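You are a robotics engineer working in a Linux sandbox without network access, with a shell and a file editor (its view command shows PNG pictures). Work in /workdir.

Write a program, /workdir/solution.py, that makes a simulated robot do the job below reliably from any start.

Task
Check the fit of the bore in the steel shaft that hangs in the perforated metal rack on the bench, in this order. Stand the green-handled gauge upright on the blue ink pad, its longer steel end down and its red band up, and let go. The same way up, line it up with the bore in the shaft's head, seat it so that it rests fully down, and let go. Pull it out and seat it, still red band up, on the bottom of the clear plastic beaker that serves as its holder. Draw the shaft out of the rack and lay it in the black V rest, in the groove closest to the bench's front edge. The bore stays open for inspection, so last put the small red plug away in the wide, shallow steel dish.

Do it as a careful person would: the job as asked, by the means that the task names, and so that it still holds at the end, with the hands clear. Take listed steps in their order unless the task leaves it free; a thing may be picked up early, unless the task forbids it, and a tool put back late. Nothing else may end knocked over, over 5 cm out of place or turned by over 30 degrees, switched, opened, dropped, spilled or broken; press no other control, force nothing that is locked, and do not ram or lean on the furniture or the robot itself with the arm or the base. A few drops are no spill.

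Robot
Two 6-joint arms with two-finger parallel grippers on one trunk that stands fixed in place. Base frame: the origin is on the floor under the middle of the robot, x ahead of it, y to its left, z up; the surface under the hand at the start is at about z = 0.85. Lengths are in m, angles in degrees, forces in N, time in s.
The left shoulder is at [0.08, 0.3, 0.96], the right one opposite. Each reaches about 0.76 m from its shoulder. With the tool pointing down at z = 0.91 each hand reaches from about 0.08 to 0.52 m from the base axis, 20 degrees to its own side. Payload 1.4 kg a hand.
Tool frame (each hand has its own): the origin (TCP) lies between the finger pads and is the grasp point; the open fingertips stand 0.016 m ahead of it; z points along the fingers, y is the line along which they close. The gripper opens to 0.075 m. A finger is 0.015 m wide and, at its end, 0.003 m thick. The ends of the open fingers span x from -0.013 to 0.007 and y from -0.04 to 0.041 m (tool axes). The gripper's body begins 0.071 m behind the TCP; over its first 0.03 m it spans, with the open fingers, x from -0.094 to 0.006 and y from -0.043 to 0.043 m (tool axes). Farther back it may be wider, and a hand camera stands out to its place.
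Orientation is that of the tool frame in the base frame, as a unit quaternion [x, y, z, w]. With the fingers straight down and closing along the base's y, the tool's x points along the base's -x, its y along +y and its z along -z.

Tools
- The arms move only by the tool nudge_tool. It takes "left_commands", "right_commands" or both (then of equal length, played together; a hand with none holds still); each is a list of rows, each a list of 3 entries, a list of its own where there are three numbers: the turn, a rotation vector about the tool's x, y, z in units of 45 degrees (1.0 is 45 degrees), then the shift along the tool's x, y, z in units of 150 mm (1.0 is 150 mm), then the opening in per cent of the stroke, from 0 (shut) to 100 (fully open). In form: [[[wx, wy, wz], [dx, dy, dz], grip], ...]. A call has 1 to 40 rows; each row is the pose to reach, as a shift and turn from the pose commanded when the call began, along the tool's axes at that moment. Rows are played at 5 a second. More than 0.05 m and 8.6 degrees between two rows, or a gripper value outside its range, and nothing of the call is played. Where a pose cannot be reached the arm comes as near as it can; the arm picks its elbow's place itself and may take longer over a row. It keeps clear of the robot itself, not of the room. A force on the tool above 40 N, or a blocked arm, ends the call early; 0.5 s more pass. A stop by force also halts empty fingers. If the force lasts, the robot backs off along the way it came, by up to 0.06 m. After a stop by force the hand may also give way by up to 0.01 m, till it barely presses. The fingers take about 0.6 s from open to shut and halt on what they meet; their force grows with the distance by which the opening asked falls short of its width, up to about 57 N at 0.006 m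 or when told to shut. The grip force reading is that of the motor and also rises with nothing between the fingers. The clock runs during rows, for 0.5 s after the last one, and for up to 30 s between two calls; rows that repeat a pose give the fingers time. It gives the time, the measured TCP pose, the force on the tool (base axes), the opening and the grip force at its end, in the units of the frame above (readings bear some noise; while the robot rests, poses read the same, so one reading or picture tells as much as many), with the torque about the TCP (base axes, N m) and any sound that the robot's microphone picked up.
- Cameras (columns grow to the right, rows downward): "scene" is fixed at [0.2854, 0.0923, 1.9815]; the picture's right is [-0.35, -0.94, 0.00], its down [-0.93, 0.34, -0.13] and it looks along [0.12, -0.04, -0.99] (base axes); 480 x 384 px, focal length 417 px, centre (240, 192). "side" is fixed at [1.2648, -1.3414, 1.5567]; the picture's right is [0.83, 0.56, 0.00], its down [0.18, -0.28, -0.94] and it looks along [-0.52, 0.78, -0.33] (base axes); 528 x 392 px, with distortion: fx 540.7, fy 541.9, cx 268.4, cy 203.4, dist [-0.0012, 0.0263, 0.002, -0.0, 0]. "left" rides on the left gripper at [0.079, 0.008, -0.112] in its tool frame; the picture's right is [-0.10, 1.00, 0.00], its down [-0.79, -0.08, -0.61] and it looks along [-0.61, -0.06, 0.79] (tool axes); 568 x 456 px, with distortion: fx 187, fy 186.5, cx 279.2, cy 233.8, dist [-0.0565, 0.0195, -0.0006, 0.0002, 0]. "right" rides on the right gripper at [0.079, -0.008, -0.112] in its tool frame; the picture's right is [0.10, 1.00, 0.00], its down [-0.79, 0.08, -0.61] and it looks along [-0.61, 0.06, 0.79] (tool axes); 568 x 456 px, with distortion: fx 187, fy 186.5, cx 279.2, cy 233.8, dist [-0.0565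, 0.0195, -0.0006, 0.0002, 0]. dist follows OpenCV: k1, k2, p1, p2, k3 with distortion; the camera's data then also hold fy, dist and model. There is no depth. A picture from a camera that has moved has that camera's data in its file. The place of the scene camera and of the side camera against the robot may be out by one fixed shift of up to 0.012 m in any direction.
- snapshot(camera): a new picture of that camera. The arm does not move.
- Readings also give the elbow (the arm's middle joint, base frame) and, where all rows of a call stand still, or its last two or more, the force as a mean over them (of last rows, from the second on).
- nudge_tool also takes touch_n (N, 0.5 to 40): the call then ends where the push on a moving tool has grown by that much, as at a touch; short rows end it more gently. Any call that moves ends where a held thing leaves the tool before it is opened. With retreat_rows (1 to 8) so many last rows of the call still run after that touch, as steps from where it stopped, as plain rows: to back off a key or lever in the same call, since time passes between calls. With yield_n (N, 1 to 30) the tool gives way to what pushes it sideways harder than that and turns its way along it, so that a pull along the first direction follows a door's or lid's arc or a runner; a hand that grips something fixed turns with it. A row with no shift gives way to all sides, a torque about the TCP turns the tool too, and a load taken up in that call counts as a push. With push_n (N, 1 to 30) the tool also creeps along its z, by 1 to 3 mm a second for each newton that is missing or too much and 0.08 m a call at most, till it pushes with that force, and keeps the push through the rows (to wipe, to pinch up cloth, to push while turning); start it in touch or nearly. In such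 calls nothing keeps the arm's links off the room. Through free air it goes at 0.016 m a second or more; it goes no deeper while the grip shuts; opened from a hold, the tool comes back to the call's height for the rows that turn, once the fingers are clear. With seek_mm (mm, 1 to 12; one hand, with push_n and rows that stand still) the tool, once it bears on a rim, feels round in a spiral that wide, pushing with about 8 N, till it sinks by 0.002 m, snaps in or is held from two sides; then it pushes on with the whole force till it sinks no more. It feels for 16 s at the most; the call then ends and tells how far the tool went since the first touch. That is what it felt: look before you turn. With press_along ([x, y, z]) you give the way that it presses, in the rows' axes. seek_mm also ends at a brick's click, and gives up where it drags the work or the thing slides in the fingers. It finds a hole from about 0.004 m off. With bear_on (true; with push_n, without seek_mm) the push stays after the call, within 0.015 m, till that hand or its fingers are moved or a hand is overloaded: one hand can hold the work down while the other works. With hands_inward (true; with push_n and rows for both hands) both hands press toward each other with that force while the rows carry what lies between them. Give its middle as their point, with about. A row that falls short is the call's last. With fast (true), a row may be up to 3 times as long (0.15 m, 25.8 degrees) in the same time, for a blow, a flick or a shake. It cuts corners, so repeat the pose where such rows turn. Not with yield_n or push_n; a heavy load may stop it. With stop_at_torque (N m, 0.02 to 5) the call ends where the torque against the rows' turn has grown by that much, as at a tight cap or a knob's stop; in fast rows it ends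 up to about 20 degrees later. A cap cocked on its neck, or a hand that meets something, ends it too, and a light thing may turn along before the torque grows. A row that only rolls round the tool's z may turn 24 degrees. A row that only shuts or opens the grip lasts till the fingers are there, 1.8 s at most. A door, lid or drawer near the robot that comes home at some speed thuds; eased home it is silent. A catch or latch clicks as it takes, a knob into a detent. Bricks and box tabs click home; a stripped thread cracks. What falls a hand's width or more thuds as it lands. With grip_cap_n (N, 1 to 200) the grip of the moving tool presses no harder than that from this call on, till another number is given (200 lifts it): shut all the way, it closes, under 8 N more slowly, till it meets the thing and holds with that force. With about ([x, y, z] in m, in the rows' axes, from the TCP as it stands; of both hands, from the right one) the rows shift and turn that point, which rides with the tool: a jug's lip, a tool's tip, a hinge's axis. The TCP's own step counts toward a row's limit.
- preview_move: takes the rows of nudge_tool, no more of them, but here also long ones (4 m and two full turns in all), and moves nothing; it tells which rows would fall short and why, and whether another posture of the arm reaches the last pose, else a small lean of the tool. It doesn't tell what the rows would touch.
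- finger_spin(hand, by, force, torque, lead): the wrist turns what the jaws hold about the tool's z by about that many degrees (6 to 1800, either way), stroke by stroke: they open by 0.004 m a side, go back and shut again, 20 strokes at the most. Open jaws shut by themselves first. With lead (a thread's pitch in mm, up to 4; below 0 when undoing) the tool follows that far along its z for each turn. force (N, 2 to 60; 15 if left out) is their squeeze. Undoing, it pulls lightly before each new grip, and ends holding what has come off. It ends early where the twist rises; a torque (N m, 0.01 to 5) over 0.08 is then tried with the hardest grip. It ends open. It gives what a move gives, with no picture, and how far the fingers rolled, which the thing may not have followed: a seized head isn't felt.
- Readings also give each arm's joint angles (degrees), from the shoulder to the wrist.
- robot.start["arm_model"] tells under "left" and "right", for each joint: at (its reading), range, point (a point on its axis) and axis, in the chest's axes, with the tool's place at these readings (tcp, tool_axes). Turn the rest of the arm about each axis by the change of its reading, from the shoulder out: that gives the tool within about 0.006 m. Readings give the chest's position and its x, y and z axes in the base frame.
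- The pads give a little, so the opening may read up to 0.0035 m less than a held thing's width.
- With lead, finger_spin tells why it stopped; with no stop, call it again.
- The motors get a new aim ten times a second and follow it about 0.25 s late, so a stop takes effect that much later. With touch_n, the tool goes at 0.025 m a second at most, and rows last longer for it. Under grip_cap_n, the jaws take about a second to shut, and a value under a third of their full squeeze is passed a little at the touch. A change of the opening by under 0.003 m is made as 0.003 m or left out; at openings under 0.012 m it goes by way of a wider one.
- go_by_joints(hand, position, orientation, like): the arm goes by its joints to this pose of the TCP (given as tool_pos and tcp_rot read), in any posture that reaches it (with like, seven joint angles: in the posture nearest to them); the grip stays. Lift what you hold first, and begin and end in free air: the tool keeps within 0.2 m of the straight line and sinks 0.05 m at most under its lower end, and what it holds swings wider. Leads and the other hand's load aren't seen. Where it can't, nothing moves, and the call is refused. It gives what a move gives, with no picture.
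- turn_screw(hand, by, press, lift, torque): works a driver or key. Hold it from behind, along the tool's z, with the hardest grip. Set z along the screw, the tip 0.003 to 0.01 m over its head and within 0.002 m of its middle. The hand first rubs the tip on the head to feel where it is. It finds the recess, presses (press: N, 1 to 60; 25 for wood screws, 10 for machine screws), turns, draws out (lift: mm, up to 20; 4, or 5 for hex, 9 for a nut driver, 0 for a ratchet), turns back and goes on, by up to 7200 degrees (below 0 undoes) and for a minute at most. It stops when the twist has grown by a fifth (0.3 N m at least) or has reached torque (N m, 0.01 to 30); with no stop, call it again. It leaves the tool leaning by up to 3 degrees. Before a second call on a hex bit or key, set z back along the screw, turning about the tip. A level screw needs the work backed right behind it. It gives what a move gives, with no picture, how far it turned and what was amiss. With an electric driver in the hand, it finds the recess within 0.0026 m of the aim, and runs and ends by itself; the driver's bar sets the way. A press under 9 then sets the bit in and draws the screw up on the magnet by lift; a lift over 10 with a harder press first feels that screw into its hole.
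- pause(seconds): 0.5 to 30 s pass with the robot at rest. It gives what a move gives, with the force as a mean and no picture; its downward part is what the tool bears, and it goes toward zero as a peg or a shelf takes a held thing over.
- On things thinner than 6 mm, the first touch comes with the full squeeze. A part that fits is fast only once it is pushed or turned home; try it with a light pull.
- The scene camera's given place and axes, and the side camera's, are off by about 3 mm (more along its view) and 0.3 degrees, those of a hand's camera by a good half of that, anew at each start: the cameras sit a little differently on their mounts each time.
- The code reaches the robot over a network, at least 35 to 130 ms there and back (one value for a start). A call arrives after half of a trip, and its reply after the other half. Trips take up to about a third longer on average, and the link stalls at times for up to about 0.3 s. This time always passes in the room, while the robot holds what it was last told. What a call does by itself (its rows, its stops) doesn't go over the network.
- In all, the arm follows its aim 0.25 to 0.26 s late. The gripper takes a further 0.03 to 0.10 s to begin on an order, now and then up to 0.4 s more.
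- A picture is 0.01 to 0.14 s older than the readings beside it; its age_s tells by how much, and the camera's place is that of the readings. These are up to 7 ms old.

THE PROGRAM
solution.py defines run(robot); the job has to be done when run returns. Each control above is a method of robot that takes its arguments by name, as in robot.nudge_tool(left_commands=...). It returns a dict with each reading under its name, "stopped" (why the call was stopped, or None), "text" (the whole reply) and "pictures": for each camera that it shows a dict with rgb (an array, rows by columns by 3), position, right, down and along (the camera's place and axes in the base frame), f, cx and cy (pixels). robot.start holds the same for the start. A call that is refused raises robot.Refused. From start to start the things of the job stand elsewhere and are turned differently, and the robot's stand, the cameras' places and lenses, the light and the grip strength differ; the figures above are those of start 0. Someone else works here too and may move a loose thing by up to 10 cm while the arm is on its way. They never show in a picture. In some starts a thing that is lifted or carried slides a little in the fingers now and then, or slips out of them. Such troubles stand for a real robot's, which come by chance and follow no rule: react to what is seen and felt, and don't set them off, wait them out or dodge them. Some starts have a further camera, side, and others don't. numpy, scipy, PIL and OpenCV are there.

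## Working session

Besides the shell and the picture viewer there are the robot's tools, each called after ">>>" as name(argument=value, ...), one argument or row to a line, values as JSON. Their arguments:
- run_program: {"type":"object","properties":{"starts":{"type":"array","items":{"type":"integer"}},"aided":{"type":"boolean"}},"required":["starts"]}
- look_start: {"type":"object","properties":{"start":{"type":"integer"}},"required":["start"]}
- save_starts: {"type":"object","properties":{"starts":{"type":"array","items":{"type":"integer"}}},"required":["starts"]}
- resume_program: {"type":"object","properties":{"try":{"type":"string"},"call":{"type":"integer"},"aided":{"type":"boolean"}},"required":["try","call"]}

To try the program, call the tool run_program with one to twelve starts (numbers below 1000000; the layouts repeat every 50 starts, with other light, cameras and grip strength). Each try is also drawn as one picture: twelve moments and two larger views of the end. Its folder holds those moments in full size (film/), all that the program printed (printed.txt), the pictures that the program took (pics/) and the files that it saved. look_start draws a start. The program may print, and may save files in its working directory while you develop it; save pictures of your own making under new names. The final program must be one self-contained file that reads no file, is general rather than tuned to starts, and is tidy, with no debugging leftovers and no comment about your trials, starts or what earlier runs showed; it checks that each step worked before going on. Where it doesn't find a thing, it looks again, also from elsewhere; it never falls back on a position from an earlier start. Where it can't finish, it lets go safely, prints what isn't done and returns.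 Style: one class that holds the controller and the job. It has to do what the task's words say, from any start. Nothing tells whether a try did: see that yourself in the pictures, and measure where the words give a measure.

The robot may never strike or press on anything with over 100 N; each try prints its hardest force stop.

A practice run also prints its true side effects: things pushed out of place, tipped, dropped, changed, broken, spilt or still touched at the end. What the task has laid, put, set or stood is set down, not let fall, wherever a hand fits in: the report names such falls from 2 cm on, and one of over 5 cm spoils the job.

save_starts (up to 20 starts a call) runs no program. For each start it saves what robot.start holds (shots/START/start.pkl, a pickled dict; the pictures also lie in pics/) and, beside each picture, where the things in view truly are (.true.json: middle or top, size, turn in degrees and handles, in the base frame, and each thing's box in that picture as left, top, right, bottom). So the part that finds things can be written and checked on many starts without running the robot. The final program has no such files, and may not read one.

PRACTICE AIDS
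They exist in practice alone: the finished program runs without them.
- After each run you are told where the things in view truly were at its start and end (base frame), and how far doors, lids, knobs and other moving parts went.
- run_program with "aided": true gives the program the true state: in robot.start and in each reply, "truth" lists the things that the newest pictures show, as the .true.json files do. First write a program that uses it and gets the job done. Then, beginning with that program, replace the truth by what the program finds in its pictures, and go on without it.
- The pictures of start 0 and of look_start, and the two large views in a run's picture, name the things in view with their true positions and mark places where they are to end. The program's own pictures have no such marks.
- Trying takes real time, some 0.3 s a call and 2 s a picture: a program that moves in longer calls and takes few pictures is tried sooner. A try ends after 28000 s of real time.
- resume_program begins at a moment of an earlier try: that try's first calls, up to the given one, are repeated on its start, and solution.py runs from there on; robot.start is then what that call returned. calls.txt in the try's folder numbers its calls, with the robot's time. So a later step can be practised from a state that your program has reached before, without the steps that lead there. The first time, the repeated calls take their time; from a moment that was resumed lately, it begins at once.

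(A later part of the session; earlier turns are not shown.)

>>> run_program(
  starts=[90,91,92,93,94,95,96,97,98,99,100,125],
  aided=false,
)

```text
start 90: the program ran to its end; ended at 1819 s after 745 calls; force stops 0; side effects: bench shaft was dropped, not set down; picture: runs/041_start90/film.png
truly, at the start (base frame, m): green plug gauge middle [0.497, -0.02, 0.863], turned -90.0 degrees; ink pad top [0.461, -0.307, 0.864], turned 87.0 degrees; shaft bore at A4 top [0.7, 0.032, 0.999], turned -90.0 degrees; beaker top [0.57, -0.188, 0.854], turned 164.0 degrees; steel shaft middle [0.7, 0.032, 0.948], turned -16.0 degrees; black V rest front groove top [0.66, -0.3, 0.868], turned -90.0 degrees; red bore plug middle [0.47, 0.048, 0.867], turned -8.0 degrees; steel parts dish middle [0.572, 0.313, 0.871], turned -51.0 degrees; ink pad middle [0.425, -0.305, 0.858], turned 87.0 degrees; plastic beaker middle [0.57, -0.188, 0.893], turned 164.0 degrees; right bench drawer middle [0.533, -0.429, 0.74], slid to 0.0 (shut 0.0, open 0.34); left bench drawer middle [0.533, 0.47, 0.74], slid to 0.0 (shut 0.0, open 0.34); leak tester start button middle [0.66, 0.528, 0.886], slid to -0.0 (shut 0.0, open 0.004); leak tester power switch middle [0.657, 0.577, 0.879], turned to 0.0 degrees (shut 0.0, open 90.0)
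truly, at the end (base frame, m): green plug gauge middle [0.531, -0.165, 0.923], turned -140.0 degrees; ink pad top [0.461, -0.307, 0.864], turned 87.0 degrees; shaft bore at A4 top [0.691, -0.305, 0.885], turned -8.0 degrees; beaker top [0.544, -0.172, 0.854], turned 175.0 degrees; steel shaft middle [0.662, -0.264, 0.894], turned -139.0 degrees; black V rest front groove top [0.66, -0.3, 0.868], turned -90.0 degrees; red bore plug middle [0.47, 0.048, 0.867], turned -8.0 degrees; steel parts dish middle [0.572, 0.313, 0.871], turned -51.0 degrees; ink pad middle [0.425, -0.305, 0.858], turned 87.0 degrees
truly, parts that move: right bench drawer slides from 0 (shut) to 340 (open) mm: 0 at the start, 0 to 0 on the way, 0 at the end; left bench drawer slides from 0 (shut) to 340 (open) mm: 0 at the start, 0 to 0 on the way, 0 at the end; leak tester start button slides from 0 (shut) to 4 (open) mm: -0 at the start, -0 to -0 on the way, -0 at the end; leak tester power switch turns from 0 (shut) to 90 (open) degrees: 0 at the start, 0 to 0 on the way, 0 at the end; clamp wedge bolt slides from 0 (shut) to 72 (open) mm: 0 at the start, 0 to 0 on the way, 0 at the end; red sealing clamp turns from 0 (shut) to 100 (open) degrees: 100 at the start, 100 to 100 on the way, 100 at the end; laser marker door turns from 0 (shut) to 115 (open) degrees: 0 at the start, 0 to 0 on the way, 0 at the end; laser marker start button slides from 0 (shut) to 4 (open) mm: -0 at the start, -0 to -0 on the way, -0 at the end
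Setback: a move ended early: stopped (left hand): the held thing left the tool; the commanded pose is now the measured one.
Setback: the shaft isn't seen in the right hand.
Setback: a move ended early: stopped (right hand): the held thing left the tool; the commanded pose is now the measured one.
Setback: the fingers missed the shaft.
Setback: the fingers missed the shaft.
Setback: the fingers missed the shaft.
Setback: the fingers missed the shaft.
Setback: the fingers missed the shaft.
Setback: the fingers missed the shaft.
Setback: the fingers missed the shaft.
Setback: the fingers missed the shaft.
Setback: the fingers missed the shaft.
Not done: lay the shaft in the V rest's front groove.
Not done: put the plug in the dish.

start 91: the program ran to its end; ended at 594 s after 325 calls; force stops 0; side effects: none; picture: runs/041_start91/film.png
truly, at the start (base frame, m): green plug gauge middle [0.447, -0.07, 0.863], turned -90.0 degrees; ink pad top [0.494, -0.383, 0.864], turned 87.0 degrees; shaft bore at A4 top [0.65, -0.018, 0.999], turned -90.0 degrees; beaker top [0.433, -0.219, 0.854], turned 8.0 degrees; steel shaft middle [0.65, -0.018, 0.948], turned -16.0 degrees; black V rest front groove top [0.61, -0.35, 0.868], turned -90.0 degrees; red bore plug middle [0.493, 0.155, 0.867], turned -150.0 degrees; steel parts dish middle [0.46, 0.271, 0.871], turned 89.0 degrees; plastic beaker middle [0.433, -0.219, 0.893], turned 8.0 degrees; ink pad middle [0.458, -0.381, 0.858], turned 87.0 degrees; left bench drawer middle [0.483, 0.42, 0.74], slid to 0.0 (shut 0.0, open 0.34); right bench drawer middle [0.483, -0.479, 0.74], slid to 0.0 (shut 0.0, open 0.34); leak tester start button middle [0.61, 0.478, 0.886], slid to -0.0 (shut 0.0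, open 0.004); leak tester power switch middle [0.607, 0.527, 0.879], turned to 0.0 degrees (shut 0.0, open 90.0)
truly, at the end (base frame, m): green plug gauge middle [0.427, -0.226, 0.922], turned 82.0 degrees; ink pad top [0.494, -0.381, 0.864], turned 84.0 degrees; shaft bore at A4 top [0.61, -0.398, 0.888], turned -180.0 degrees; beaker top [0.433, -0.219, 0.854], turned 8.0 degrees; steel shaft middle [0.609, -0.347, 0.888], turned -179.0 degrees; black V rest front groove top [0.61, -0.35, 0.868], turned -90.0 degrees; red bore plug middle [0.458, 0.27, 0.881], turned -128.0 degrees; steel parts dish middle [0.46, 0.271, 0.871], turned 89.0 degrees; ink pad middle [0.458, -0.377, 0.858], turned 84.0 degrees; leak tester power switch middle [0.607, 0.527, 0.879], turned to 0.0 degrees (shut 0.0, open 90.0); laser marker door middle [0.69, 0.709, 1.061], turned to 0.0 degrees (shut 0.0, open 115.0)
truly, parts that move: left bench drawer slides from 0 (shut) to 340 (open) mm: 0 at the start, 0 to 0 on the way, 0 at the end; right bench drawer slides from 0 (shut) to 340 (open) mm: 0 at the start, 0 to 0 on the way, 0 at the end; leak tester start button slides from 0 (shut) to 4 (open) mm: -0 at the start, -0 to -0 on the way, -0 at the end; leak tester power switch turns from 0 (shut) to 90 (open) degrees: 0 at the start, 0 to 0 on the way, 0 at the end; laser marker door turns from 0 (shut) to 115 (open) degrees: 0 at the start, 0 to 0 on the way, 0 at the end; clamp wedge bolt slides from 0 (shut) to 72 (open) mm: 0 at the start, 0 to 0 on the way, 0 at the end; red sealing clamp turns from 0 (shut) to 100 (open) degrees: 100 at the start, 100 to 100 on the way, 100 at the end
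Setback: the gauge isn't where it was.
All steps are done.

start 92: the program ran to its end; ended at 508 s after 288 calls; force stops 0; side effects: none; picture: runs/041_start92/film.png
truly, at the start (base frame, m): green plug gauge middle [0.447, -0.07, 0.863], turned -90.0 degrees; ink pad top [0.498, -0.396, 0.864], turned 122.0 degrees; shaft bore at A4 top [0.65, -0.018, 0.999], turned -90.0 degrees; beaker top [0.402, -0.162, 0.854], turned 109.0 degrees; steel shaft middle [0.65, -0.018, 0.948], turned -16.0 degrees; black V rest front groove top [0.61, -0.35, 0.868], turned -90.0 degrees; red bore plug middle [0.555, -0.035, 0.867], turned 110.0 degrees; steel parts dish middle [0.391, 0.229, 0.871], turned -110.0 degrees; ink pad middle [0.467, -0.415, 0.858], turned 122.0 degrees; plastic beaker middle [0.402, -0.162, 0.893], turned 109.0 degrees; left bench drawer middle [0.483, 0.42, 0.74], slid to 0.0 (shut 0.0, open 0.34); right bench drawer middle [0.483, -0.479, 0.74], slid to 0.0 (shut 0.0, open 0.34); leak tester start button middle [0.61, 0.478, 0.886], slid to -0.0 (shut 0.0, open 0.004); leak tester power switch middle [0.607, 0.527, 0.879], turned to 0.0 degrees (shut 0.0, open 90.0)
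truly, at the end (base frame, m): green plug gauge middle [0.4, -0.165, 0.922], turned 91.0 degrees; ink pad top [0.498, -0.396, 0.864], turned 122.0 degrees; shaft bore at A4 top [0.61, -0.397, 0.888], turned 180.0 degrees; beaker top [0.402, -0.162, 0.854], turned 109.0 degrees; steel shaft middle [0.61, -0.346, 0.888], turned 180.0 degrees; black V rest front groove top [0.61, -0.35, 0.868], turned -90.0 degrees; red bore plug middle [0.394, 0.231, 0.881], turned 147.0 degrees; steel parts dish middle [0.391, 0.229, 0.871], turned -110.0 degrees; ink pad middle [0.468, -0.415, 0.858], turned 122.0 degrees; leak tester power switch middle [0.607, 0.527, 0.879], turned to 0.0 degrees (shut 0.0, open 90.0); leak tester start button middle [0.61, 0.478, 0.886], slid to -0.0 (shut 0.0, open 0.004); laser marker door middle [0.69, 0.709, 1.061], turned to 0.0 degrees (shut 0.0, open 115.0)
truly, parts that move: left bench drawer slides from 0 (shut) to 340 (open) mm: 0 at the start, 0 to 0 on the way, 0 at the end; right bench drawer slides from 0 (shut) to 340 (open) mm: 0 at the start, 0 to 0 on the way, 0 at the end; leak tester start button slides from 0 (shut) to 4 (open) mm: -0 at the start, -0 to -0 on the way, -0 at the end; leak tester power switch turns from 0 (shut) to 90 (open) degrees: 0 at the start, 0 to 0 on the way, 0 at the end; laser marker door turns from 0 (shut) to 115 (open) degrees: 0 at the start, 0 to 0 on the way, 0 at the end; clamp wedge bolt slides from 0 (shut) to 72 (open) mm: 0 at the start, 0 to 0 on the way, 0 at the end; red sealing clamp turns from 0 (shut) to 100 (open) degrees: 100 at the start, 100 to 100 on the way, 100 at the end
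All steps are done.

start 93: the program ran to its end; ended at 701 s after 418 calls; force stops 0; side effects: none; picture: runs/041_start93/film.png
truly, at the start (base frame, m): green plug gauge middle [0.497, 0.03, 0.863], turned -90.0 degrees; ink pad top [0.511, -0.343, 0.864], turned 56.0 degrees; shaft bore at A4 top [0.7, 0.082, 0.999], turned -90.0 degrees; beaker top [0.59, -0.177, 0.854], turned 135.0 degrees; steel shaft middle [0.7, 0.082, 0.948], turned -16.0 degrees; black V rest front groove top [0.66, -0.25, 0.868], turned -90.0 degrees; red bore plug middle [0.452, 0.093, 0.867], turned 133.0 degrees; steel parts dish middle [0.525, 0.341, 0.871], turned 145.0 degrees; ink pad middle [0.481, -0.323, 0.858], turned 56.0 degrees; right bench drawer middle [0.533, -0.379, 0.74], slid to 0.0 (shut 0.0, open 0.34); plastic beaker middle [0.59, -0.177, 0.893], turned 135.0 degrees; left bench drawer middle [0.533, 0.52, 0.74], slid to 0.0 (shut 0.0, open 0.34); leak tester start button middle [0.66, 0.578, 0.886], slid to -0.0 (shut 0.0, open 0.004); leak tester power switch middle [0.657, 0.627, 0.879], turned to 0.0 degrees (shut 0.0, open 90.0); route card middle [0.71, -0.6, 0.85], turned -86.0 degrees
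truly, at the end (base frame, m): green plug gauge middle [0.587, -0.176, 0.922], turned -156.0 degrees; ink pad top [0.511, -0.343, 0.864], turned 56.0 degrees; shaft bore at A4 top [0.66, -0.292, 0.888], turned 0.0 degrees; beaker top [0.59, -0.177, 0.854], turned 135.0 degrees; steel shaft middle [0.66, -0.241, 0.888], turned -180.0 degrees; black V rest front groove top [0.66, -0.25, 0.868], turned -90.0 degrees; red bore plug middle [0.527, 0.341, 0.881], turned 168.0 degrees; steel parts dish middle [0.525, 0.341, 0.871], turned 145.0 degrees; ink pad middle [0.481, -0.323, 0.858], turned 56.0 degrees
truly, parts that move: right bench drawer slides from 0 (shut) to 340 (open) mm: 0 at the start, 0 to 0 on the way, 0 at the end; left bench drawer slides from 0 (shut) to 340 (open) mm: 0 at the start, 0 to 0 on the way, 0 at the end; leak tester start button slides from 0 (shut) to 4 (open) mm: -0 at the start, -0 to -0 on the way, -0 at the end; leak tester power switch turns from 0 (shut) to 90 (open) degrees: 0 at the start, 0 to 0 on the way, 0 at the end; clamp wedge bolt slides from 0 (shut) to 72 (open) mm: 0 at the start, 0 to 0 on the way, 0 at the end; red sealing clamp turns from 0 (shut) to 100 (open) degrees: 100 at the start, 100 to 100 on the way, 100 at the end
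Setback: a move ended early: stopped (left hand): the held thing left the tool; the commanded pose is now the measured one.
Setback: a move ended early: stopped (left hand): the held thing left the tool; the commanded pose is now the measured one.
All steps are done.

start 94: the program ran to its end; ended at 482 s after 294 calls; force stops 0; side effects: none; picture: runs/041_start94/film.png
truly, at the start (base frame, m): green plug gauge middle [0.397, -0.07, 0.863], turned -90.0 degrees; ink pad top [0.418, -0.4, 0.864], turned 84.0 degrees; shaft bore at A4 top [0.6, -0.018, 0.999], turned -90.0 degrees; beaker top [0.407, -0.179, 0.854], turned 18.0 degrees; steel shaft middle [0.6, -0.018, 0.948], turned -16.0 degrees; black V rest front groove top [0.56, -0.35, 0.868], turned -90.0 degrees; red bore plug middle [0.511, -0.088, 0.867], turned -53.0 degrees; steel parts dish middle [0.368, 0.127, 0.871], turned -58.0 degrees; ink pad middle [0.382, -0.397, 0.858], turned 84.0 degrees; plastic beaker middle [0.407, -0.179, 0.893], turned 18.0 degrees; left bench drawer middle [0.433, 0.42, 0.74], slid to 0.0 (shut 0.0, open 0.34); right bench drawer middle [0.433, -0.479, 0.74], slid to 0.0 (shut 0.0, open 0.34); leak tester start button middle [0.56, 0.478, 0.886], slid to -0.0 (shut 0.0, open 0.004); leak tester power switch middle [0.557, 0.527, 0.879], turned to 0.0 degrees (shut 0.0, open 90.0)
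truly, at the end (base frame, m): green plug gauge middle [0.401, -0.182, 0.922], turned 89.0 degrees; ink pad top [0.418, -0.4, 0.864], turned 84.0 degrees; shaft bore at A4 top [0.56, -0.397, 0.888], turned 180.0 degrees; beaker top [0.407, -0.179, 0.854], turned 18.0 degrees; steel shaft middle [0.56, -0.346, 0.888], turned 180.0 degrees; black V rest front groove top [0.56, -0.35, 0.868], turned -90.0 degrees; red bore plug middle [0.368, 0.128, 0.881], turned 74.0 degrees; steel parts dish middle [0.368, 0.127, 0.871], turned -58.0 degrees; ink pad middle [0.382, -0.397, 0.858], turned 84.0 degrees; laser marker door middle [0.64, 0.709, 1.061], turned to 0.0 degrees (shut 0.0, open 115.0); right bench drawer middle [0.433, -0.479, 0.74], slid to 0.0 (shut 0.0, open 0.34)
truly, parts that move: left bench drawer slides from 0 (shut) to 340 (open) mm: 0 at the start, 0 to 0 on the way, 0 at the end; right bench drawer slides from 0 (shut) to 340 (open) mm: 0 at the start, 0 to 0 on the way, 0 at the end; leak tester start button slides from 0 (shut) to 4 (open) mm: -0 at the start, -0 to -0 on the way, -0 at the end; leak tester power switch turns from 0 (shut) to 90 (open) degrees: 0 at the start, 0 to 0 on the way, 0 at the end; clamp wedge bolt slides from 0 (shut) to 72 (open) mm: 0 at the start, 0 to 0 on the way, 0 at the end; laser marker door turns from 0 (shut) to 115 (open) degrees: 0 at the start, 0 to 0 on the way, 0 at the end; red sealing clamp turns from 0 (shut) to 100 (open) degrees: 100 at the start, 100 to 100 on the way, 100 at the end
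All steps are done.

start 95: the program ran to its end; ended at 486 s after 283 calls; force stops 0; side effects: none; picture: runs/041_start95/film.png
truly, at the start (base frame, m): green plug gauge middle [0.447, -0.02, 0.863], turned -90.0 degrees; ink pad top [0.467, -0.38, 0.864], turned -3.0 degrees; shaft bore at A4 top [0.65, 0.032, 0.999], turned -90.0 degrees; beaker top [0.528, -0.135, 0.854], turned 38.0 degrees; steel shaft middle [0.65, 0.032, 0.948], turned -16.0 degrees; black V rest front groove top [0.61, -0.3, 0.868], turned -90.0 degrees; red bore plug middle [0.554, 0.032, 0.867], turned 1.0 degrees; steel parts dish middle [0.392, 0.22, 0.871], turned -157.0 degrees; ink pad middle [0.469, -0.344, 0.858], turned -3.0 degrees; right bench drawer middle [0.483, -0.429, 0.74], slid to 0.0 (shut 0.0, open 0.34); plastic beaker middle [0.528, -0.135, 0.893], turned 38.0 degrees; left bench drawer middle [0.483, 0.47, 0.74], slid to 0.0 (shut 0.0, open 0.34); leak tester start button middle [0.61, 0.528, 0.886], slid to -0.0 (shut 0.0, open 0.004); leak tester power switch middle [0.607, 0.577, 0.879], turned to 0.0 degrees (shut 0.0, open 90.0); route card middle [0.66, -0.65, 0.85], turned -86.0 degrees
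truly, at the end (base frame, m): green plug gauge middle [0.53, -0.138, 0.922], turned 122.0 degrees; ink pad top [0.467, -0.38, 0.864], turned -3.0 degrees; shaft bore at A4 top [0.61, -0.349, 0.888], turned 180.0 degrees; beaker top [0.528, -0.135, 0.854], turned 38.0 degrees; steel shaft middle [0.609, -0.298, 0.888], turned -179.0 degrees; black V rest front groove top [0.61, -0.3, 0.868], turned -90.0 degrees; red bore plug middle [0.39, 0.222, 0.881], turned 8.0 degrees; steel parts dish middle [0.392, 0.22, 0.871], turned -157.0 degrees; ink pad middle [0.469, -0.344, 0.858], turned -3.0 degrees
truly, parts that move: right bench drawer slides from 0 (shut) to 340 (open) mm: 0 at the start, 0 to 0 on the way, 0 at the end; left bench drawer slides from 0 (shut) to 340 (open) mm: 0 at the start, 0 to 0 on the way, 0 at the end; leak tester start button slides from 0 (shut) to 4 (open) mm: -0 at the start, -0 to -0 on the way, -0 at the end; leak tester power switch turns from 0 (shut) to 90 (open) degrees: 0 at the start, 0 to 0 on the way, 0 at the end; clamp wedge bolt slides from 0 (shut) to 72 (open) mm: 0 at the start, 0 to 0 on the way, 0 at the end; red sealing clamp turns from 0 (shut) to 100 (open) degrees: 100 at the start, 100 to 100 on the way, 100 at the end
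All steps are done.

start 96: the program ran to its end; ended at 569 s after 289 calls; force stops 0; side effects: none; picture: runs/041_start96/film.png
truly, at the start (base frame, m): green plug gauge middle [0.447, 0.03, 0.863], turned -90.0 degrees; ink pad top [0.484, -0.293, 0.864], turned 171.0 degrees; shaft bore at A4 top [0.65, 0.082, 0.999], turned -90.0 degrees; beaker top [0.549, -0.179, 0.854], turned 18.0 degrees; steel shaft middle [0.65, 0.082, 0.948], turned -16.0 degrees; black V rest front groove top [0.61, -0.25, 0.868], turned -90.0 degrees; red bore plug middle [0.474, 0.102, 0.867], turned 154.0 degrees; steel parts dish middle [0.45, 0.356, 0.871], turned -47.0 degrees; ink pad middle [0.478, -0.329, 0.858], turned 171.0 degrees; right bench drawer middle [0.483, -0.379, 0.74], slid to 0.0 (shut 0.0, open 0.34); plastic beaker middle [0.549, -0.179, 0.893], turned 18.0 degrees; left bench drawer middle [0.483, 0.52, 0.74], slid to 0.0 (shut 0.0, open 0.34); route card middle [0.66, -0.6, 0.85], turned -86.0 degrees; leak tester start button middle [0.61, 0.578, 0.886], slid to -0.0 (shut 0.0, open 0.004); leak tester power switch middle [0.607, 0.627, 0.879], turned to 0.0 degrees (shut 0.0, open 90.0)
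truly, at the end (base frame, m): green plug gauge middle [0.548, -0.18, 0.922], turned 179.0 degrees; ink pad top [0.484, -0.293, 0.864], turned 171.0 degrees; shaft bore at A4 top [0.61, -0.295, 0.888], turned 1.0 degrees; beaker top [0.549, -0.179, 0.854], turned 18.0 degrees; steel shaft middle [0.609, -0.244, 0.888], turned -180.0 degrees; black V rest front groove top [0.61, -0.25, 0.868], turned -90.0 degrees; red bore plug middle [0.449, 0.355, 0.881], turned -161.0 degrees; steel parts dish middle [0.45, 0.356, 0.871], turned -47.0 degrees; ink pad middle [0.478, -0.329, 0.858], turned 171.0 degrees
truly, parts that move: right bench drawer slides from 0 (shut) to 340 (open) mm: 0 at the start, 0 to 0 on the way, 0 at the end; left bench drawer slides from 0 (shut) to 340 (open) mm: 0 at the start, 0 to 0 on the way, 0 at the end; leak tester start button slides from 0 (shut) to 4 (open) mm: -0 at the start, -0 to -0 on the way, -0 at the end; leak tester power switch turns from 0 (shut) to 90 (open) degrees: 0 at the start, 0 to 0 on the way, 0 at the end; clamp wedge bolt slides from 0 (shut) to 72 (open) mm: 0 at the start, 0 to 0 on the way, 0 at the end; red sealing clamp turns from 0 (shut) to 100 (open) degrees: 100 at the start, 100 to 100 on the way, 100 at the end
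Setback: the plug isn't where it was.
All steps are done.

start 97: the program ran to its end; ended at 1497 s after 595 calls; force stops 0; side effects: none; picture: runs/041_start97/film.png
truly, at the start (base frame, m): green plug gauge middle [0.547, -0.02, 0.863], turned -90.0 degrees; ink pad top [0.448, -0.391, 0.864], turned -69.0 degrees; shaft bore at A4 top [0.75, 0.032, 0.999], turned -90.0 degrees; beaker top [0.489, -0.116, 0.854], turned -68.0 degrees; steel shaft middle [0.75, 0.032, 0.948], turned -16.0 degrees; black V rest front groove top [0.71, -0.3, 0.868], turned -90.0 degrees; red bore plug middle [0.68, -0.071, 0.867], turned 166.0 degrees; steel parts dish middle [0.591, 0.338, 0.871], turned 26.0 degrees; ink pad middle [0.482, -0.378, 0.858], turned -69.0 degrees; plastic beaker middle [0.489, -0.116, 0.893], turned -68.0 degrees; right bench drawer middle [0.583, -0.429, 0.74], slid to 0.0 (shut 0.0, open 0.34); left bench drawer middle [0.583, 0.47, 0.74], slid to 0.0 (shut 0.0, open 0.34); leak tester start button middle [0.71, 0.528, 0.886], slid to -0.0 (shut 0.0, open 0.004); leak tester power switch middle [0.707, 0.577, 0.879], turned to 0.0 degrees (shut 0.0, open 90.0)
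truly, at the end (base frame, m): green plug gauge middle [0.489, -0.118, 0.922], turned -174.0 degrees; ink pad top [0.448, -0.391, 0.864], turned -69.0 degrees; shaft bore at A4 top [0.768, -0.326, 0.888], turned -179.0 degrees; beaker top [0.489, -0.116, 0.854], turned -68.0 degrees; steel shaft middle [0.767, -0.275, 0.888], turned -179.0 degrees; black V rest front groove top [0.71, -0.3, 0.868], turned -90.0 degrees; red bore plug middle [0.68, -0.071, 0.867], turned 166.0 degrees; steel parts dish middle [0.591, 0.338, 0.871], turned 26.0 degrees; ink pad middle [0.482, -0.378, 0.858], turned -69.0 degrees
truly, parts that move: right bench drawer slides from 0 (shut) to 340 (open) mm: 0 at the start, 0 to 0 on the way, 0 at the end; left bench drawer slides from 0 (shut) to 340 (open) mm: 0 at the start, 0 to 0 on the way, 0 at the end; leak tester start button slides from 0 (shut) to 4 (open) mm: -0 at the start, -0 to -0 on the way, -0 at the end; leak tester power switch turns from 0 (shut) to 90 (open) degrees: 0 at the start, 0 to 0 on the way, 0 at the end; clamp wedge bolt slides from 0 (shut) to 72 (open) mm: 0 at the start, 0 to 0 on the way, 0 at the end; red sealing clamp turns from 0 (shut) to 100 (open) degrees: 100 at the start, 100 to 100 on the way, 100 at the end
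Setback: a move ended early: stopped (right hand): the held thing left the tool; the commanded pose is now the measured one.
Setback: the shaft isn't seen.
Setback: the shaft isn't seen.
Setback: no grip serves to move the shaft.
Setback: no grip serves to move the shaft.
Setback: no grip serves to move the shaft.
Setback: no grip serves to move the shaft.
Setback: no grip serves to move the shaft.
Setback: no grip serves to move the shaft.
Setback: no grip serves to move the shaft.
Setback: no grip serves to move the shaft.
Setback: no grip serves to move the shaft.
Not done: lay the shaft in the V rest's front groove.
Not done: put the plug in the dish.

start 98: the program ran to its end; ended at 476 s after 295 calls; force stops 0; side effects: none; picture: runs/041_start98/film.png
truly, at the start (base frame, m): green plug gauge middle [0.447, 0.03, 0.863], turned -90.0 degrees; ink pad top [0.453, -0.278, 0.864], turned 99.0 degrees; shaft bore at A4 top [0.65, 0.082, 0.999], turned -90.0 degrees; beaker top [0.352, -0.08, 0.854], turned 85.0 degrees; steel shaft middle [0.65, 0.082, 0.948], turned -16.0 degrees; black V rest front groove top [0.61, -0.25, 0.868], turned -90.0 degrees; red bore plug middle [0.502, 0.134, 0.867], turned 68.0 degrees; steel parts dish middle [0.458, 0.271, 0.871], turned -28.0 degrees; ink pad middle [0.417, -0.284, 0.858], turned 99.0 degrees; right bench drawer middle [0.483, -0.379, 0.74], slid to 0.0 (shut 0.0, open 0.34); plastic beaker middle [0.352, -0.08, 0.893], turned 85.0 degrees; left bench drawer middle [0.483, 0.52, 0.74], slid to 0.0 (shut 0.0, open 0.34); route card middle [0.66, -0.6, 0.85], turned -86.0 degrees; leak tester start button middle [0.61, 0.578, 0.886], slid to -0.0 (shut 0.0, open 0.004); leak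 tester power switch middle [0.607, 0.627, 0.879], turned to 0.0 degrees (shut 0.0, open 90.0)
truly, at the end (base frame, m): green plug gauge middle [0.354, -0.081, 0.922], turned 164.0 degrees; ink pad top [0.453, -0.278, 0.864], turned 99.0 degrees; shaft bore at A4 top [0.61, -0.298, 0.888], turned 180.0 degrees; beaker top [0.352, -0.08, 0.854], turned 85.0 degrees; steel shaft middle [0.61, -0.247, 0.888], turned 180.0 degrees; black V rest front groove top [0.61, -0.25, 0.868], turned -90.0 degrees; red bore plug middle [0.46, 0.268, 0.881], turned 85.0 degrees; steel parts dish middle [0.458, 0.271, 0.871], turned -28.0 degrees; leak tester start button middle [0.61, 0.578, 0.886], slid to -0.0 (shut 0.0, open 0.004); leak tester power switch middle [0.607, 0.627, 0.879], turned to 0.0 degrees (shut 0.0, open 90.0); ink pad middle [0.417, -0.284, 0.858], turned 99.0 degrees
truly, parts that move: right bench drawer slides from 0 (shut) to 340 (open) mm: 0 at the start, 0 to 0 on the way, 0 at the end; left bench drawer slides from 0 (shut) to 340 (open) mm: 0 at the start, 0 to 0 on the way, 0 at the end; leak tester start button slides from 0 (shut) to 4 (open) mm: -0 at the start, -0 to -0 on the way, -0 at the end; leak tester power switch turns from 0 (shut) to 90 (open) degrees: 0 at the start, 0 to 0 on the way, 0 at the end; clamp wedge bolt slides from 0 (shut) to 72 (open) mm: 0 at the start, 0 to 0 on the way, 0 at the end; red sealing clamp turns from 0 (shut) to 100 (open) degrees: 100 at the start, 100 to 100 on the way, 100 at the end
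All steps are done.

start 99: the program ran to its end; ended at 481 s after 293 calls; force stops 0; side effects: none; picture: runs/041_start99/film.png
truly, at the start (base frame, m): green plug gauge middle [0.447, -0.02, 0.863], turned -90.0 degrees; ink pad top [0.536, -0.387, 0.864], turned 106.0 degrees; shaft bore at A4 top [0.65, 0.032, 0.999], turned -90.0 degrees; beaker top [0.526, -0.113, 0.854], turned -80.0 degrees; steel shaft middle [0.65, 0.032, 0.948], turned -16.0 degrees; black V rest front groove top [0.61, -0.3, 0.868], turned -90.0 degrees; red bore plug middle [0.573, 0.095, 0.867], turned 131.0 degrees; steel parts dish middle [0.408, 0.177, 0.871], turned 79.0 degrees; ink pad middle [0.501, -0.397, 0.858], turned 106.0 degrees; right bench drawer middle [0.483, -0.429, 0.74], slid to 0.0 (shut 0.0, open 0.34); plastic beaker middle [0.526, -0.113, 0.893], turned -80.0 degrees; left bench drawer middle [0.483, 0.47, 0.74], slid to 0.0 (shut 0.0, open 0.34); leak tester start button middle [0.61, 0.528, 0.886], slid to -0.0 (shut 0.0, open 0.004); leak tester power switch middle [0.607, 0.577, 0.879], turned to 0.0 degrees (shut 0.0, open 90.0); route card middle [0.66, -0.65, 0.85], turned -86.0 degrees
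truly, at the end (base frame, m): green plug gauge middle [0.528, -0.114, 0.922], turned 128.0 degrees; ink pad top [0.536, -0.387, 0.864], turned 106.0 degrees; shaft bore at A4 top [0.61, -0.346, 0.888], turned -180.0 degrees; beaker top [0.526, -0.113, 0.854], turned -80.0 degrees; steel shaft middle [0.61, -0.295, 0.888], turned -180.0 degrees; black V rest front groove top [0.61, -0.3, 0.868], turned -90.0 degrees; red bore plug middle [0.41, 0.178, 0.881], turned 128.0 degrees; steel parts dish middle [0.408, 0.177, 0.871], turned 79.0 degrees; ink pad middle [0.501, -0.397, 0.858], turned 106.0 degrees
truly, parts that move: right bench drawer slides from 0 (shut) to 340 (open) mm: 0 at the start, 0 to 0 on the way, 0 at the end; left bench drawer slides from 0 (shut) to 340 (open) mm: 0 at the start, 0 to 0 on the way, 0 at the end; leak tester start button slides from 0 (shut) to 4 (open) mm: -0 at the start, -0 to -0 on the way, -0 at the end; leak tester power switch turns from 0 (shut) to 90 (open) degrees: 0 at the start, 0 to 0 on the way, 0 at the end; clamp wedge bolt slides from 0 (shut) to 72 (open) mm: 0 at the start, 0 to 0 on the way, 0 at the end; red sealing clamp turns from 0 (shut) to 100 (open) degrees: 100 at the start, 100 to 100 on the way, 100 at the end
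All steps are done.

start 100: the program ran to its end; ended at 519 s after 329 calls; force stops 0; side effects: none; picture: runs/041_start100/film.png
truly, at the start (base frame, m): green plug gauge middle [0.447, 0.03, 0.863], turned -90.0 degrees; ink pad top [0.459, -0.286, 0.864], turned -101.0 degrees; shaft bore at A4 top [0.65, 0.082, 0.999], turned -90.0 degrees; beaker top [0.373, -0.048, 0.854], turned -59.0 degrees; steel shaft middle [0.65, 0.082, 0.948], turned -16.0 degrees; black V rest front groove top [0.61, -0.25, 0.868], turned -90.0 degrees; red bore plug middle [0.457, 0.109, 0.867], turned 150.0 degrees; steel parts dish middle [0.42, 0.237, 0.871], turned 101.0 degrees; ink pad middle [0.495, -0.293, 0.858], turned -101.0 degrees; right bench drawer middle [0.483, -0.379, 0.74], slid to 0.0 (shut 0.0, open 0.34); plastic beaker middle [0.373, -0.048, 0.893], turned -59.0 degrees; left bench drawer middle [0.483, 0.52, 0.74], slid to 0.0 (shut 0.0, open 0.34); leak tester start button middle [0.61, 0.578, 0.886], slid to -0.0 (shut 0.0, open 0.004); leak tester power switch middle [0.607, 0.627, 0.879], turned to 0.0 degrees (shut 0.0, open 90.0); route card middle [0.66, -0.6, 0.85], turned -86.0 degrees
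truly, at the end (base frame, m): green plug gauge middle [0.373, -0.047, 0.922], turned 172.0 degrees; ink pad top [0.459, -0.286, 0.864], turned -101.0 degrees; shaft bore at A4 top [0.61, -0.297, 0.888], turned 179.0 degrees; beaker top [0.373, -0.048, 0.854], turned -59.0 degrees; steel shaft middle [0.61, -0.246, 0.888], turned 180.0 degrees; black V rest front groove top [0.61, -0.25, 0.868], turned -90.0 degrees; red bore plug middle [0.418, 0.24, 0.881], turned 164.0 degrees; steel parts dish middle [0.42, 0.237, 0.871], turned 101.0 degrees; leak tester start button middle [0.61, 0.578, 0.886], slid to -0.0 (shut 0.0, open 0.004); ink pad middle [0.495, -0.293, 0.858], turned -101.0 degrees
truly, parts that move: right bench drawer slides from 0 (shut) to 340 (open) mm: 0 at the start, 0 to 0 on the way, 0 at the end; left bench drawer slides from 0 (shut) to 340 (open) mm: 0 at the start, 0 to 0 on the way, 0 at the end; leak tester start button slides from 0 (shut) to 4 (open) mm: -0 at the start, -0 to -0 on the way, -0 at the end; leak tester power switch turns from 0 (shut) to 90 (open) degrees: 0 at the start, 0 to 0 on the way, 0 at the end; clamp wedge bolt slides from 0 (shut) to 72 (open) mm: 0 at the start, 0 to 0 on the way, 0 at the end; red sealing clamp turns from 0 (shut) to 100 (open) degrees: 100 at the start, 100 to 100 on the way, 100 at the end
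All steps are done.

start 125: the program ran to its end; ended at 518 s after 351 calls; force stops 0; side effects: none; picture: runs/041_start125/film.png
truly, at the start (base frame, m): green plug gauge middle [0.497, -0.02, 0.863], turned -90.0 degrees; ink pad top [0.461, -0.436, 0.864], turned -53.0 degrees; shaft bore at A4 top [0.7, 0.032, 0.999], turned -90.0 degrees; beaker top [0.465, -0.12, 0.854], turned -52.0 degrees; steel shaft middle [0.7, 0.032, 0.948], turned -16.0 degrees; black V rest front groove top [0.66, -0.3, 0.868], turned -90.0 degrees; red bore plug middle [0.467, 0.061, 0.867], turned 0.0 degrees; steel parts dish middle [0.553, 0.205, 0.871], turned -124.0 degrees; ink pad middle [0.49, -0.414, 0.858], turned -53.0 degrees; plastic beaker middle [0.465, -0.12, 0.893], turned -52.0 degrees; right bench drawer middle [0.533, -0.429, 0.74], slid to 0.0 (shut 0.0, open 0.34); left bench drawer middle [0.533, 0.47, 0.74], slid to 0.0 (shut 0.0, open 0.34); leak tester start button middle [0.66, 0.528, 0.886], slid to -0.0 (shut 0.0, open 0.004); leak tester power switch middle [0.657, 0.577, 0.879], turned to 0.0 degrees (shut 0.0, open 90.0)
truly, at the end (base frame, m): green plug gauge middle [0.465, -0.124, 0.922], turned -173.0 degrees; ink pad top [0.461, -0.436, 0.864], turned -53.0 degrees; shaft bore at A4 top [0.66, -0.347, 0.888], turned -180.0 degrees; beaker top [0.465, -0.12, 0.854], turned -52.0 degrees; steel shaft middle [0.66, -0.296, 0.888], turned -180.0 degrees; black V rest front groove top [0.66, -0.3, 0.868], turned -90.0 degrees; red bore plug middle [0.554, 0.207, 0.881], turned 20.0 degrees; steel parts dish middle [0.553, 0.205, 0.871], turned -124.0 degrees; ink pad middle [0.49, -0.414, 0.858], turned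 -53.0 degrees
truly, parts that move: right bench drawer slides from 0 (shut) to 340 (open) mm: 0 at the start, 0 to 0 on the way, 0 at the end; left bench drawer slides from 0 (shut) to 340 (open) mm: 0 at the start, 0 to 0 on the way, 0 at the end; leak tester start button slides from 0 (shut) to 4 (open) mm: -0 at the start, -0 to -0 on the way, -0 at the end; leak tester power switch turns from 0 (shut) to 90 (open) degrees: 0 at the start, 0 to 0 on the way, 0 at the end; clamp wedge bolt slides from 0 (shut) to 72 (open) mm: 0 at the start, 0 to 0 on the way, 0 at the end; red sealing clamp turns from 0 (shut) to 100 (open) degrees: 100 at the start, 100 to 100 on the way, 100 at the end
All steps are done.
```

View /workdir/runs/041_start90/film.png

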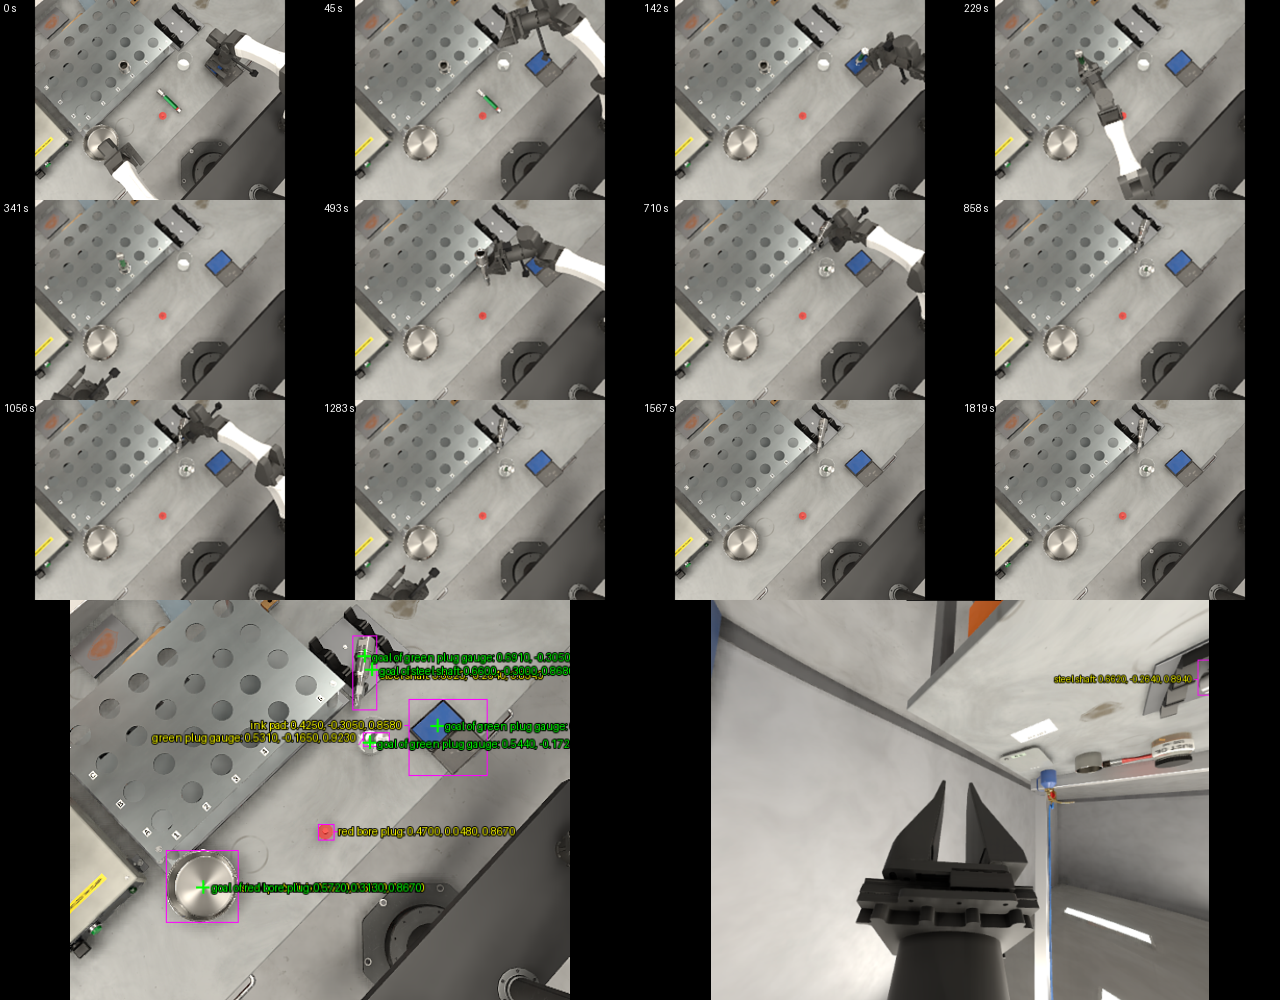

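View /workdir/runs/041_start97/film.png

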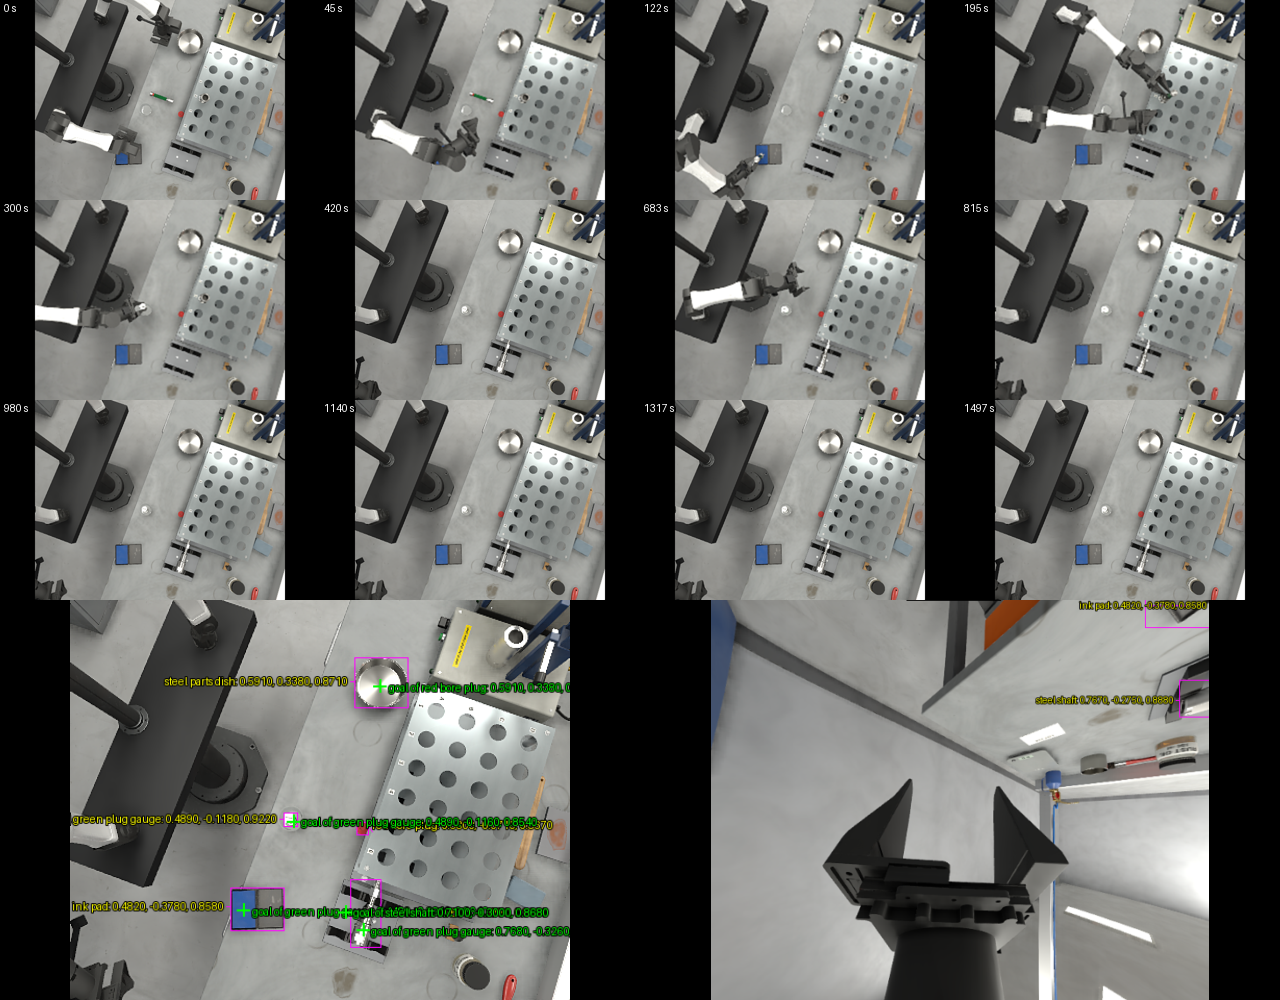

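```bash
cd /workdir; ls runs/041_start90 | head; head -5 runs/041_start90/calls.txt; grep -n -i 'stop\|left the' runs/041_start90/calls.txt | head; grep -n -i 'stop\|left the' runs/041_start97/calls.txt | head; ls runs/041_start90/pics | wc -l; cat dev/drops
```

```text
calls.txt
film
film.png
pics
printed.txt
solution.py
1 2.0 s nudge_tool
2 4.8 s nudge_tool
3 8.1 s nudge_tool
4 8.9 s go_by_joints
5 9.7 s go_by_joints
302
#!/bin/bash
# drops RUN... : the lines before each loss
for r in "$@"; do echo "#### $r"; grep -a -v "look\|sight\|locate\|no better\| track\|  > " /workdir/runs/$r/log.txt | awk -v B=${B:-4} '/^PLAN/{p=$0} {a[NR]=$0} /!!.*left the/{print p; for(i=NR-B;i<=NR;i++) print a[i]; getline; getline; getline x; print x}' | sed 's/  */ /g; s/\[ /[/g; s/ \]/]/g; s/ dq \[[^]]*\]//; s/a move ended early: //; s/the held thing.*//; s/ q5[ -]*[0-9]* q6[ -]*[0-9]*//g' | cut -c1-130; done
```

```bash
cd /workdir; for s in 90 97; do echo == $s; python - <<EOF
import re,glob
L=[l.split() for l in open('runs/041_start$s/calls.txt')]
k=0; out=[]
for l in L:
    t=float(l[1])
    if l[3]=='snapshot': k+=1
    if ($s==90 and 470<t<600) or ($s==97 and 345<t<440): out.append('%s:%s:%s%s'%(l[0],l[1],l[3][:3],k if l[3]=='snapshot' else ''))
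print(' '.join(out))
EOF
done; ls runs/041_start90/pics | head -12; ls runs/041_start90/film runs/041_start97/film
```

```text
== 90
255:470.2:nud 256:471.9:nud 257:473.5:nud 258:474.9:nud 259:476.9:nud 260:482.1:nud 261:483.0:go_ 262:483.8:go_ 263:487.7:go_ 264:488.5:go_ 265:489.3:go_ 266:490.2:go_ 267:491.0:go_ 268:491.8:go_ 269:492.7:go_ 270:493.5:go_ 271:494.3:go_ 272:495.2:go_ 273:496.0:go_ 274:496.9:go_ 275:497.7:go_ 276:498.6:go_ 277:499.4:go_ 278:500.3:go_ 279:501.2:go_ 280:502.0:go_ 281:502.9:go_ 282:503.7:go_ 283:504.6:go_ 284:505.4:go_ 285:506.3:go_ 286:507.1:go_ 287:508.0:go_ 288:508.8:go_ 289:509.7:go_ 290:510.5:go_ 291:511.3:go_ 292:512.2:go_ 293:513.0:go_ 294:513.8:go_ 295:514.6:go_ 296:515.5:go_ 297:516.3:go_ 298:517.1:go_ 299:518.0:go_ 300:518.8:go_ 301:519.7:go_ 302:520.5:go_ 303:521.3:go_ 304:522.1:go_ 305:522.9:go_ 306:523.8:go_ 307:523.9:sna40 308:524.0:sna41 309:531.6:nud 310:532.4:nud 311:532.5:sna42 312:539.2:nud 313:540.5:go_ 314:541.4:go_ 315:542.2:go_ 316:543.0:go_ 317:543.9:go_ 318:544.8:go_ 319:545.6:go_ 320:547.0:go_ 321:547.8:go_ 322:548.6:go_ 323:550.1:nud 324:552.1:nud 325:556.1:nud 326:556.2:sna43 327:559.9:nud 328:560.7:nud 329:560.8:sna44 330:565.6:nud 331:566.4:nud 332:566.5:sna45 333:571.2:nud 334:572.0:nud 335:572.1:sna46 336:578.6:nud 337:582.8:nud 338:583.7:nud 339:583.8:sna47 340:588.6:nud 341:589.4:nud 342:589.5:sna48 343:594.6:nud 344:595.5:nud 345:595.6:sna49
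== 97
184:345.3:go_ 185:346.1:go_ 186:346.9:go_ 187:347.7:go_ 188:350.2:go_ 189:351.0:go_ 190:351.9:go_ 191:352.7:go_ 192:353.5:go_ 193:354.4:go_ 194:355.2:go_ 195:356.0:go_ 196:356.8:go_ 197:357.7:go_ 198:358.5:go_ 199:359.3:go_ 200:365.3:nud 201:365.4:sna29 202:368.0:nud 203:369.4:nud 204:371.2:nud 205:372.6:nud 206:374.6:nud 207:380.2:nud 208:381.1:go_ 209:381.9:go_ 210:386.1:go_ 211:387.0:go_ 212:387.8:go_ 213:388.6:go_ 214:389.4:go_ 215:390.4:go_ 216:391.2:go_ 217:392.0:go_ 218:392.8:go_ 219:393.6:go_ 220:394.4:go_ 221:395.3:go_ 222:396.1:go_ 223:396.9:go_ 224:397.7:go_ 225:398.5:go_ 226:399.3:go_ 227:400.2:go_ 228:401.0:go_ 229:401.8:go_ 230:402.6:go_ 231:403.4:go_ 232:404.2:go_ 233:405.1:go_ 234:405.9:go_ 235:406.7:go_ 236:407.5:go_ 237:408.3:go_ 238:409.1:go_ 239:409.9:go_ 240:410.6:go_ 241:411.4:go_ 242:412.2:go_ 243:413.6:nud 244:415.8:nud 245:420.0:nud 246:420.1:sna30 247:423.7:nud 248:424.5:nud 249:424.6:sna31 250:429.2:nud 251:430.0:nud 252:430.1:sna32 253:434.9:nud 254:435.7:nud 255:435.8:sna33
000_left.json
000_left.png
000_right.json
000_right.png
000_scene.json
000_scene.png
000_side.json
000_side.png
007_scene.json
007_scene.png
008_scene.json
008_scene.png
runs/041_start90/film:
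00_0s.png
01_45s.png
02_142s.png
03_229s.png
04_341s.png
05_493s.png
06_710s.png
07_858s.png
08_1056s.png
09_1283s.png
10_1567s.png
11_1819s.png

runs/041_start97/film:
00_0s.png
01_45s.png
02_122s.png
03_195s.png
04_300s.png
05_420s.png
06_683s.png
07_815s.png
08_980s.png
09_1140s.png
10_1317s.png
11_1497s.png
```

```bash
cd /workdir; ls runs/041_start90/pics | grep png | awk -F_ '$1>=300 && $1<=326' | tr '\n' ' '; python - <<'EOF'
import cv2,numpy as np,glob
d='runs/041_start90/pics/'
fs=[glob.glob(d+'%03d_*.png'%n)[0] for n in (307,308,311,326)]
ims=[cv2.resize(cv2.imread(f),(640,512)) for f in fs]
cv2.imwrite('v/a.png',np.vstack([np.hstack(ims[:2]),np.hstack(ims[2:])]))
print(fs)
EOF
```

```text
Traceback (most recent call last):
  File "<stdin>", line 3, in <module>
IndexError: list index out of range
```

View /workdir/v/a.png

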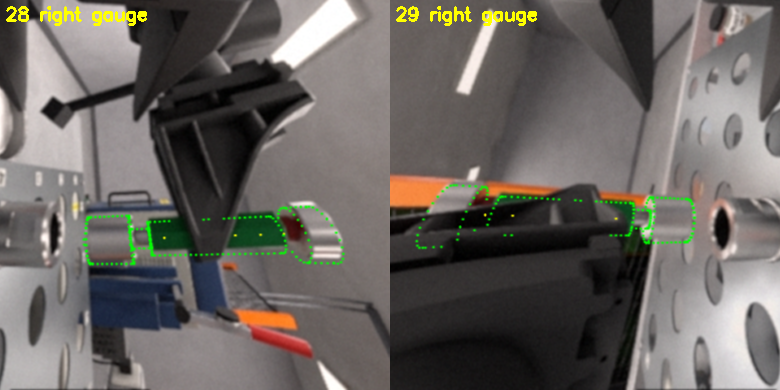

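```bash
cd /workdir; ls runs/041_start90/pics | grep png | sed -n '40,56p' | tr '\n' ' '; echo; ls runs/041_start97/pics | grep png | sed -n '28,40p' | tr '\n' ' '
```

```text
243_left.png 244_scene.png 247_left.png 287_right.png 342_right.png 343_scene.png 346_left.png 362_scene.png 365_left.png 368_left.png 371_left.png 375_right.png 379_right.png 382_right.png 387_left.png 391_right.png 395_right.png 
179_right.png 180_scene.png 191_right.png 192_scene.png 195_left.png 230_right.png 278_scene.png 281_left.png 284_left.png 287_left.png 290_left.png 295_right.png 298_right.png 
```

```bash
cd /workdir; python - <<'EOF'
import cv2,numpy as np,glob
d='runs/041_start90/pics/'
fs=[glob.glob(d+'%03d_*.png'%n)[0] for n in (342,343,346,362)]
ims=[cv2.resize(cv2.imread(f),(640,512)) for f in fs]
cv2.imwrite('v/a.png',np.vstack([np.hstack(ims[:2]),np.hstack(ims[2:])]))
print(fs)
EOF
```

```text
['runs/041_start90/pics/342_right.png', 'runs/041_start90/pics/343_scene.png', 'runs/041_start90/pics/346_left.png', 'runs/041_start90/pics/362_scene.png']
```

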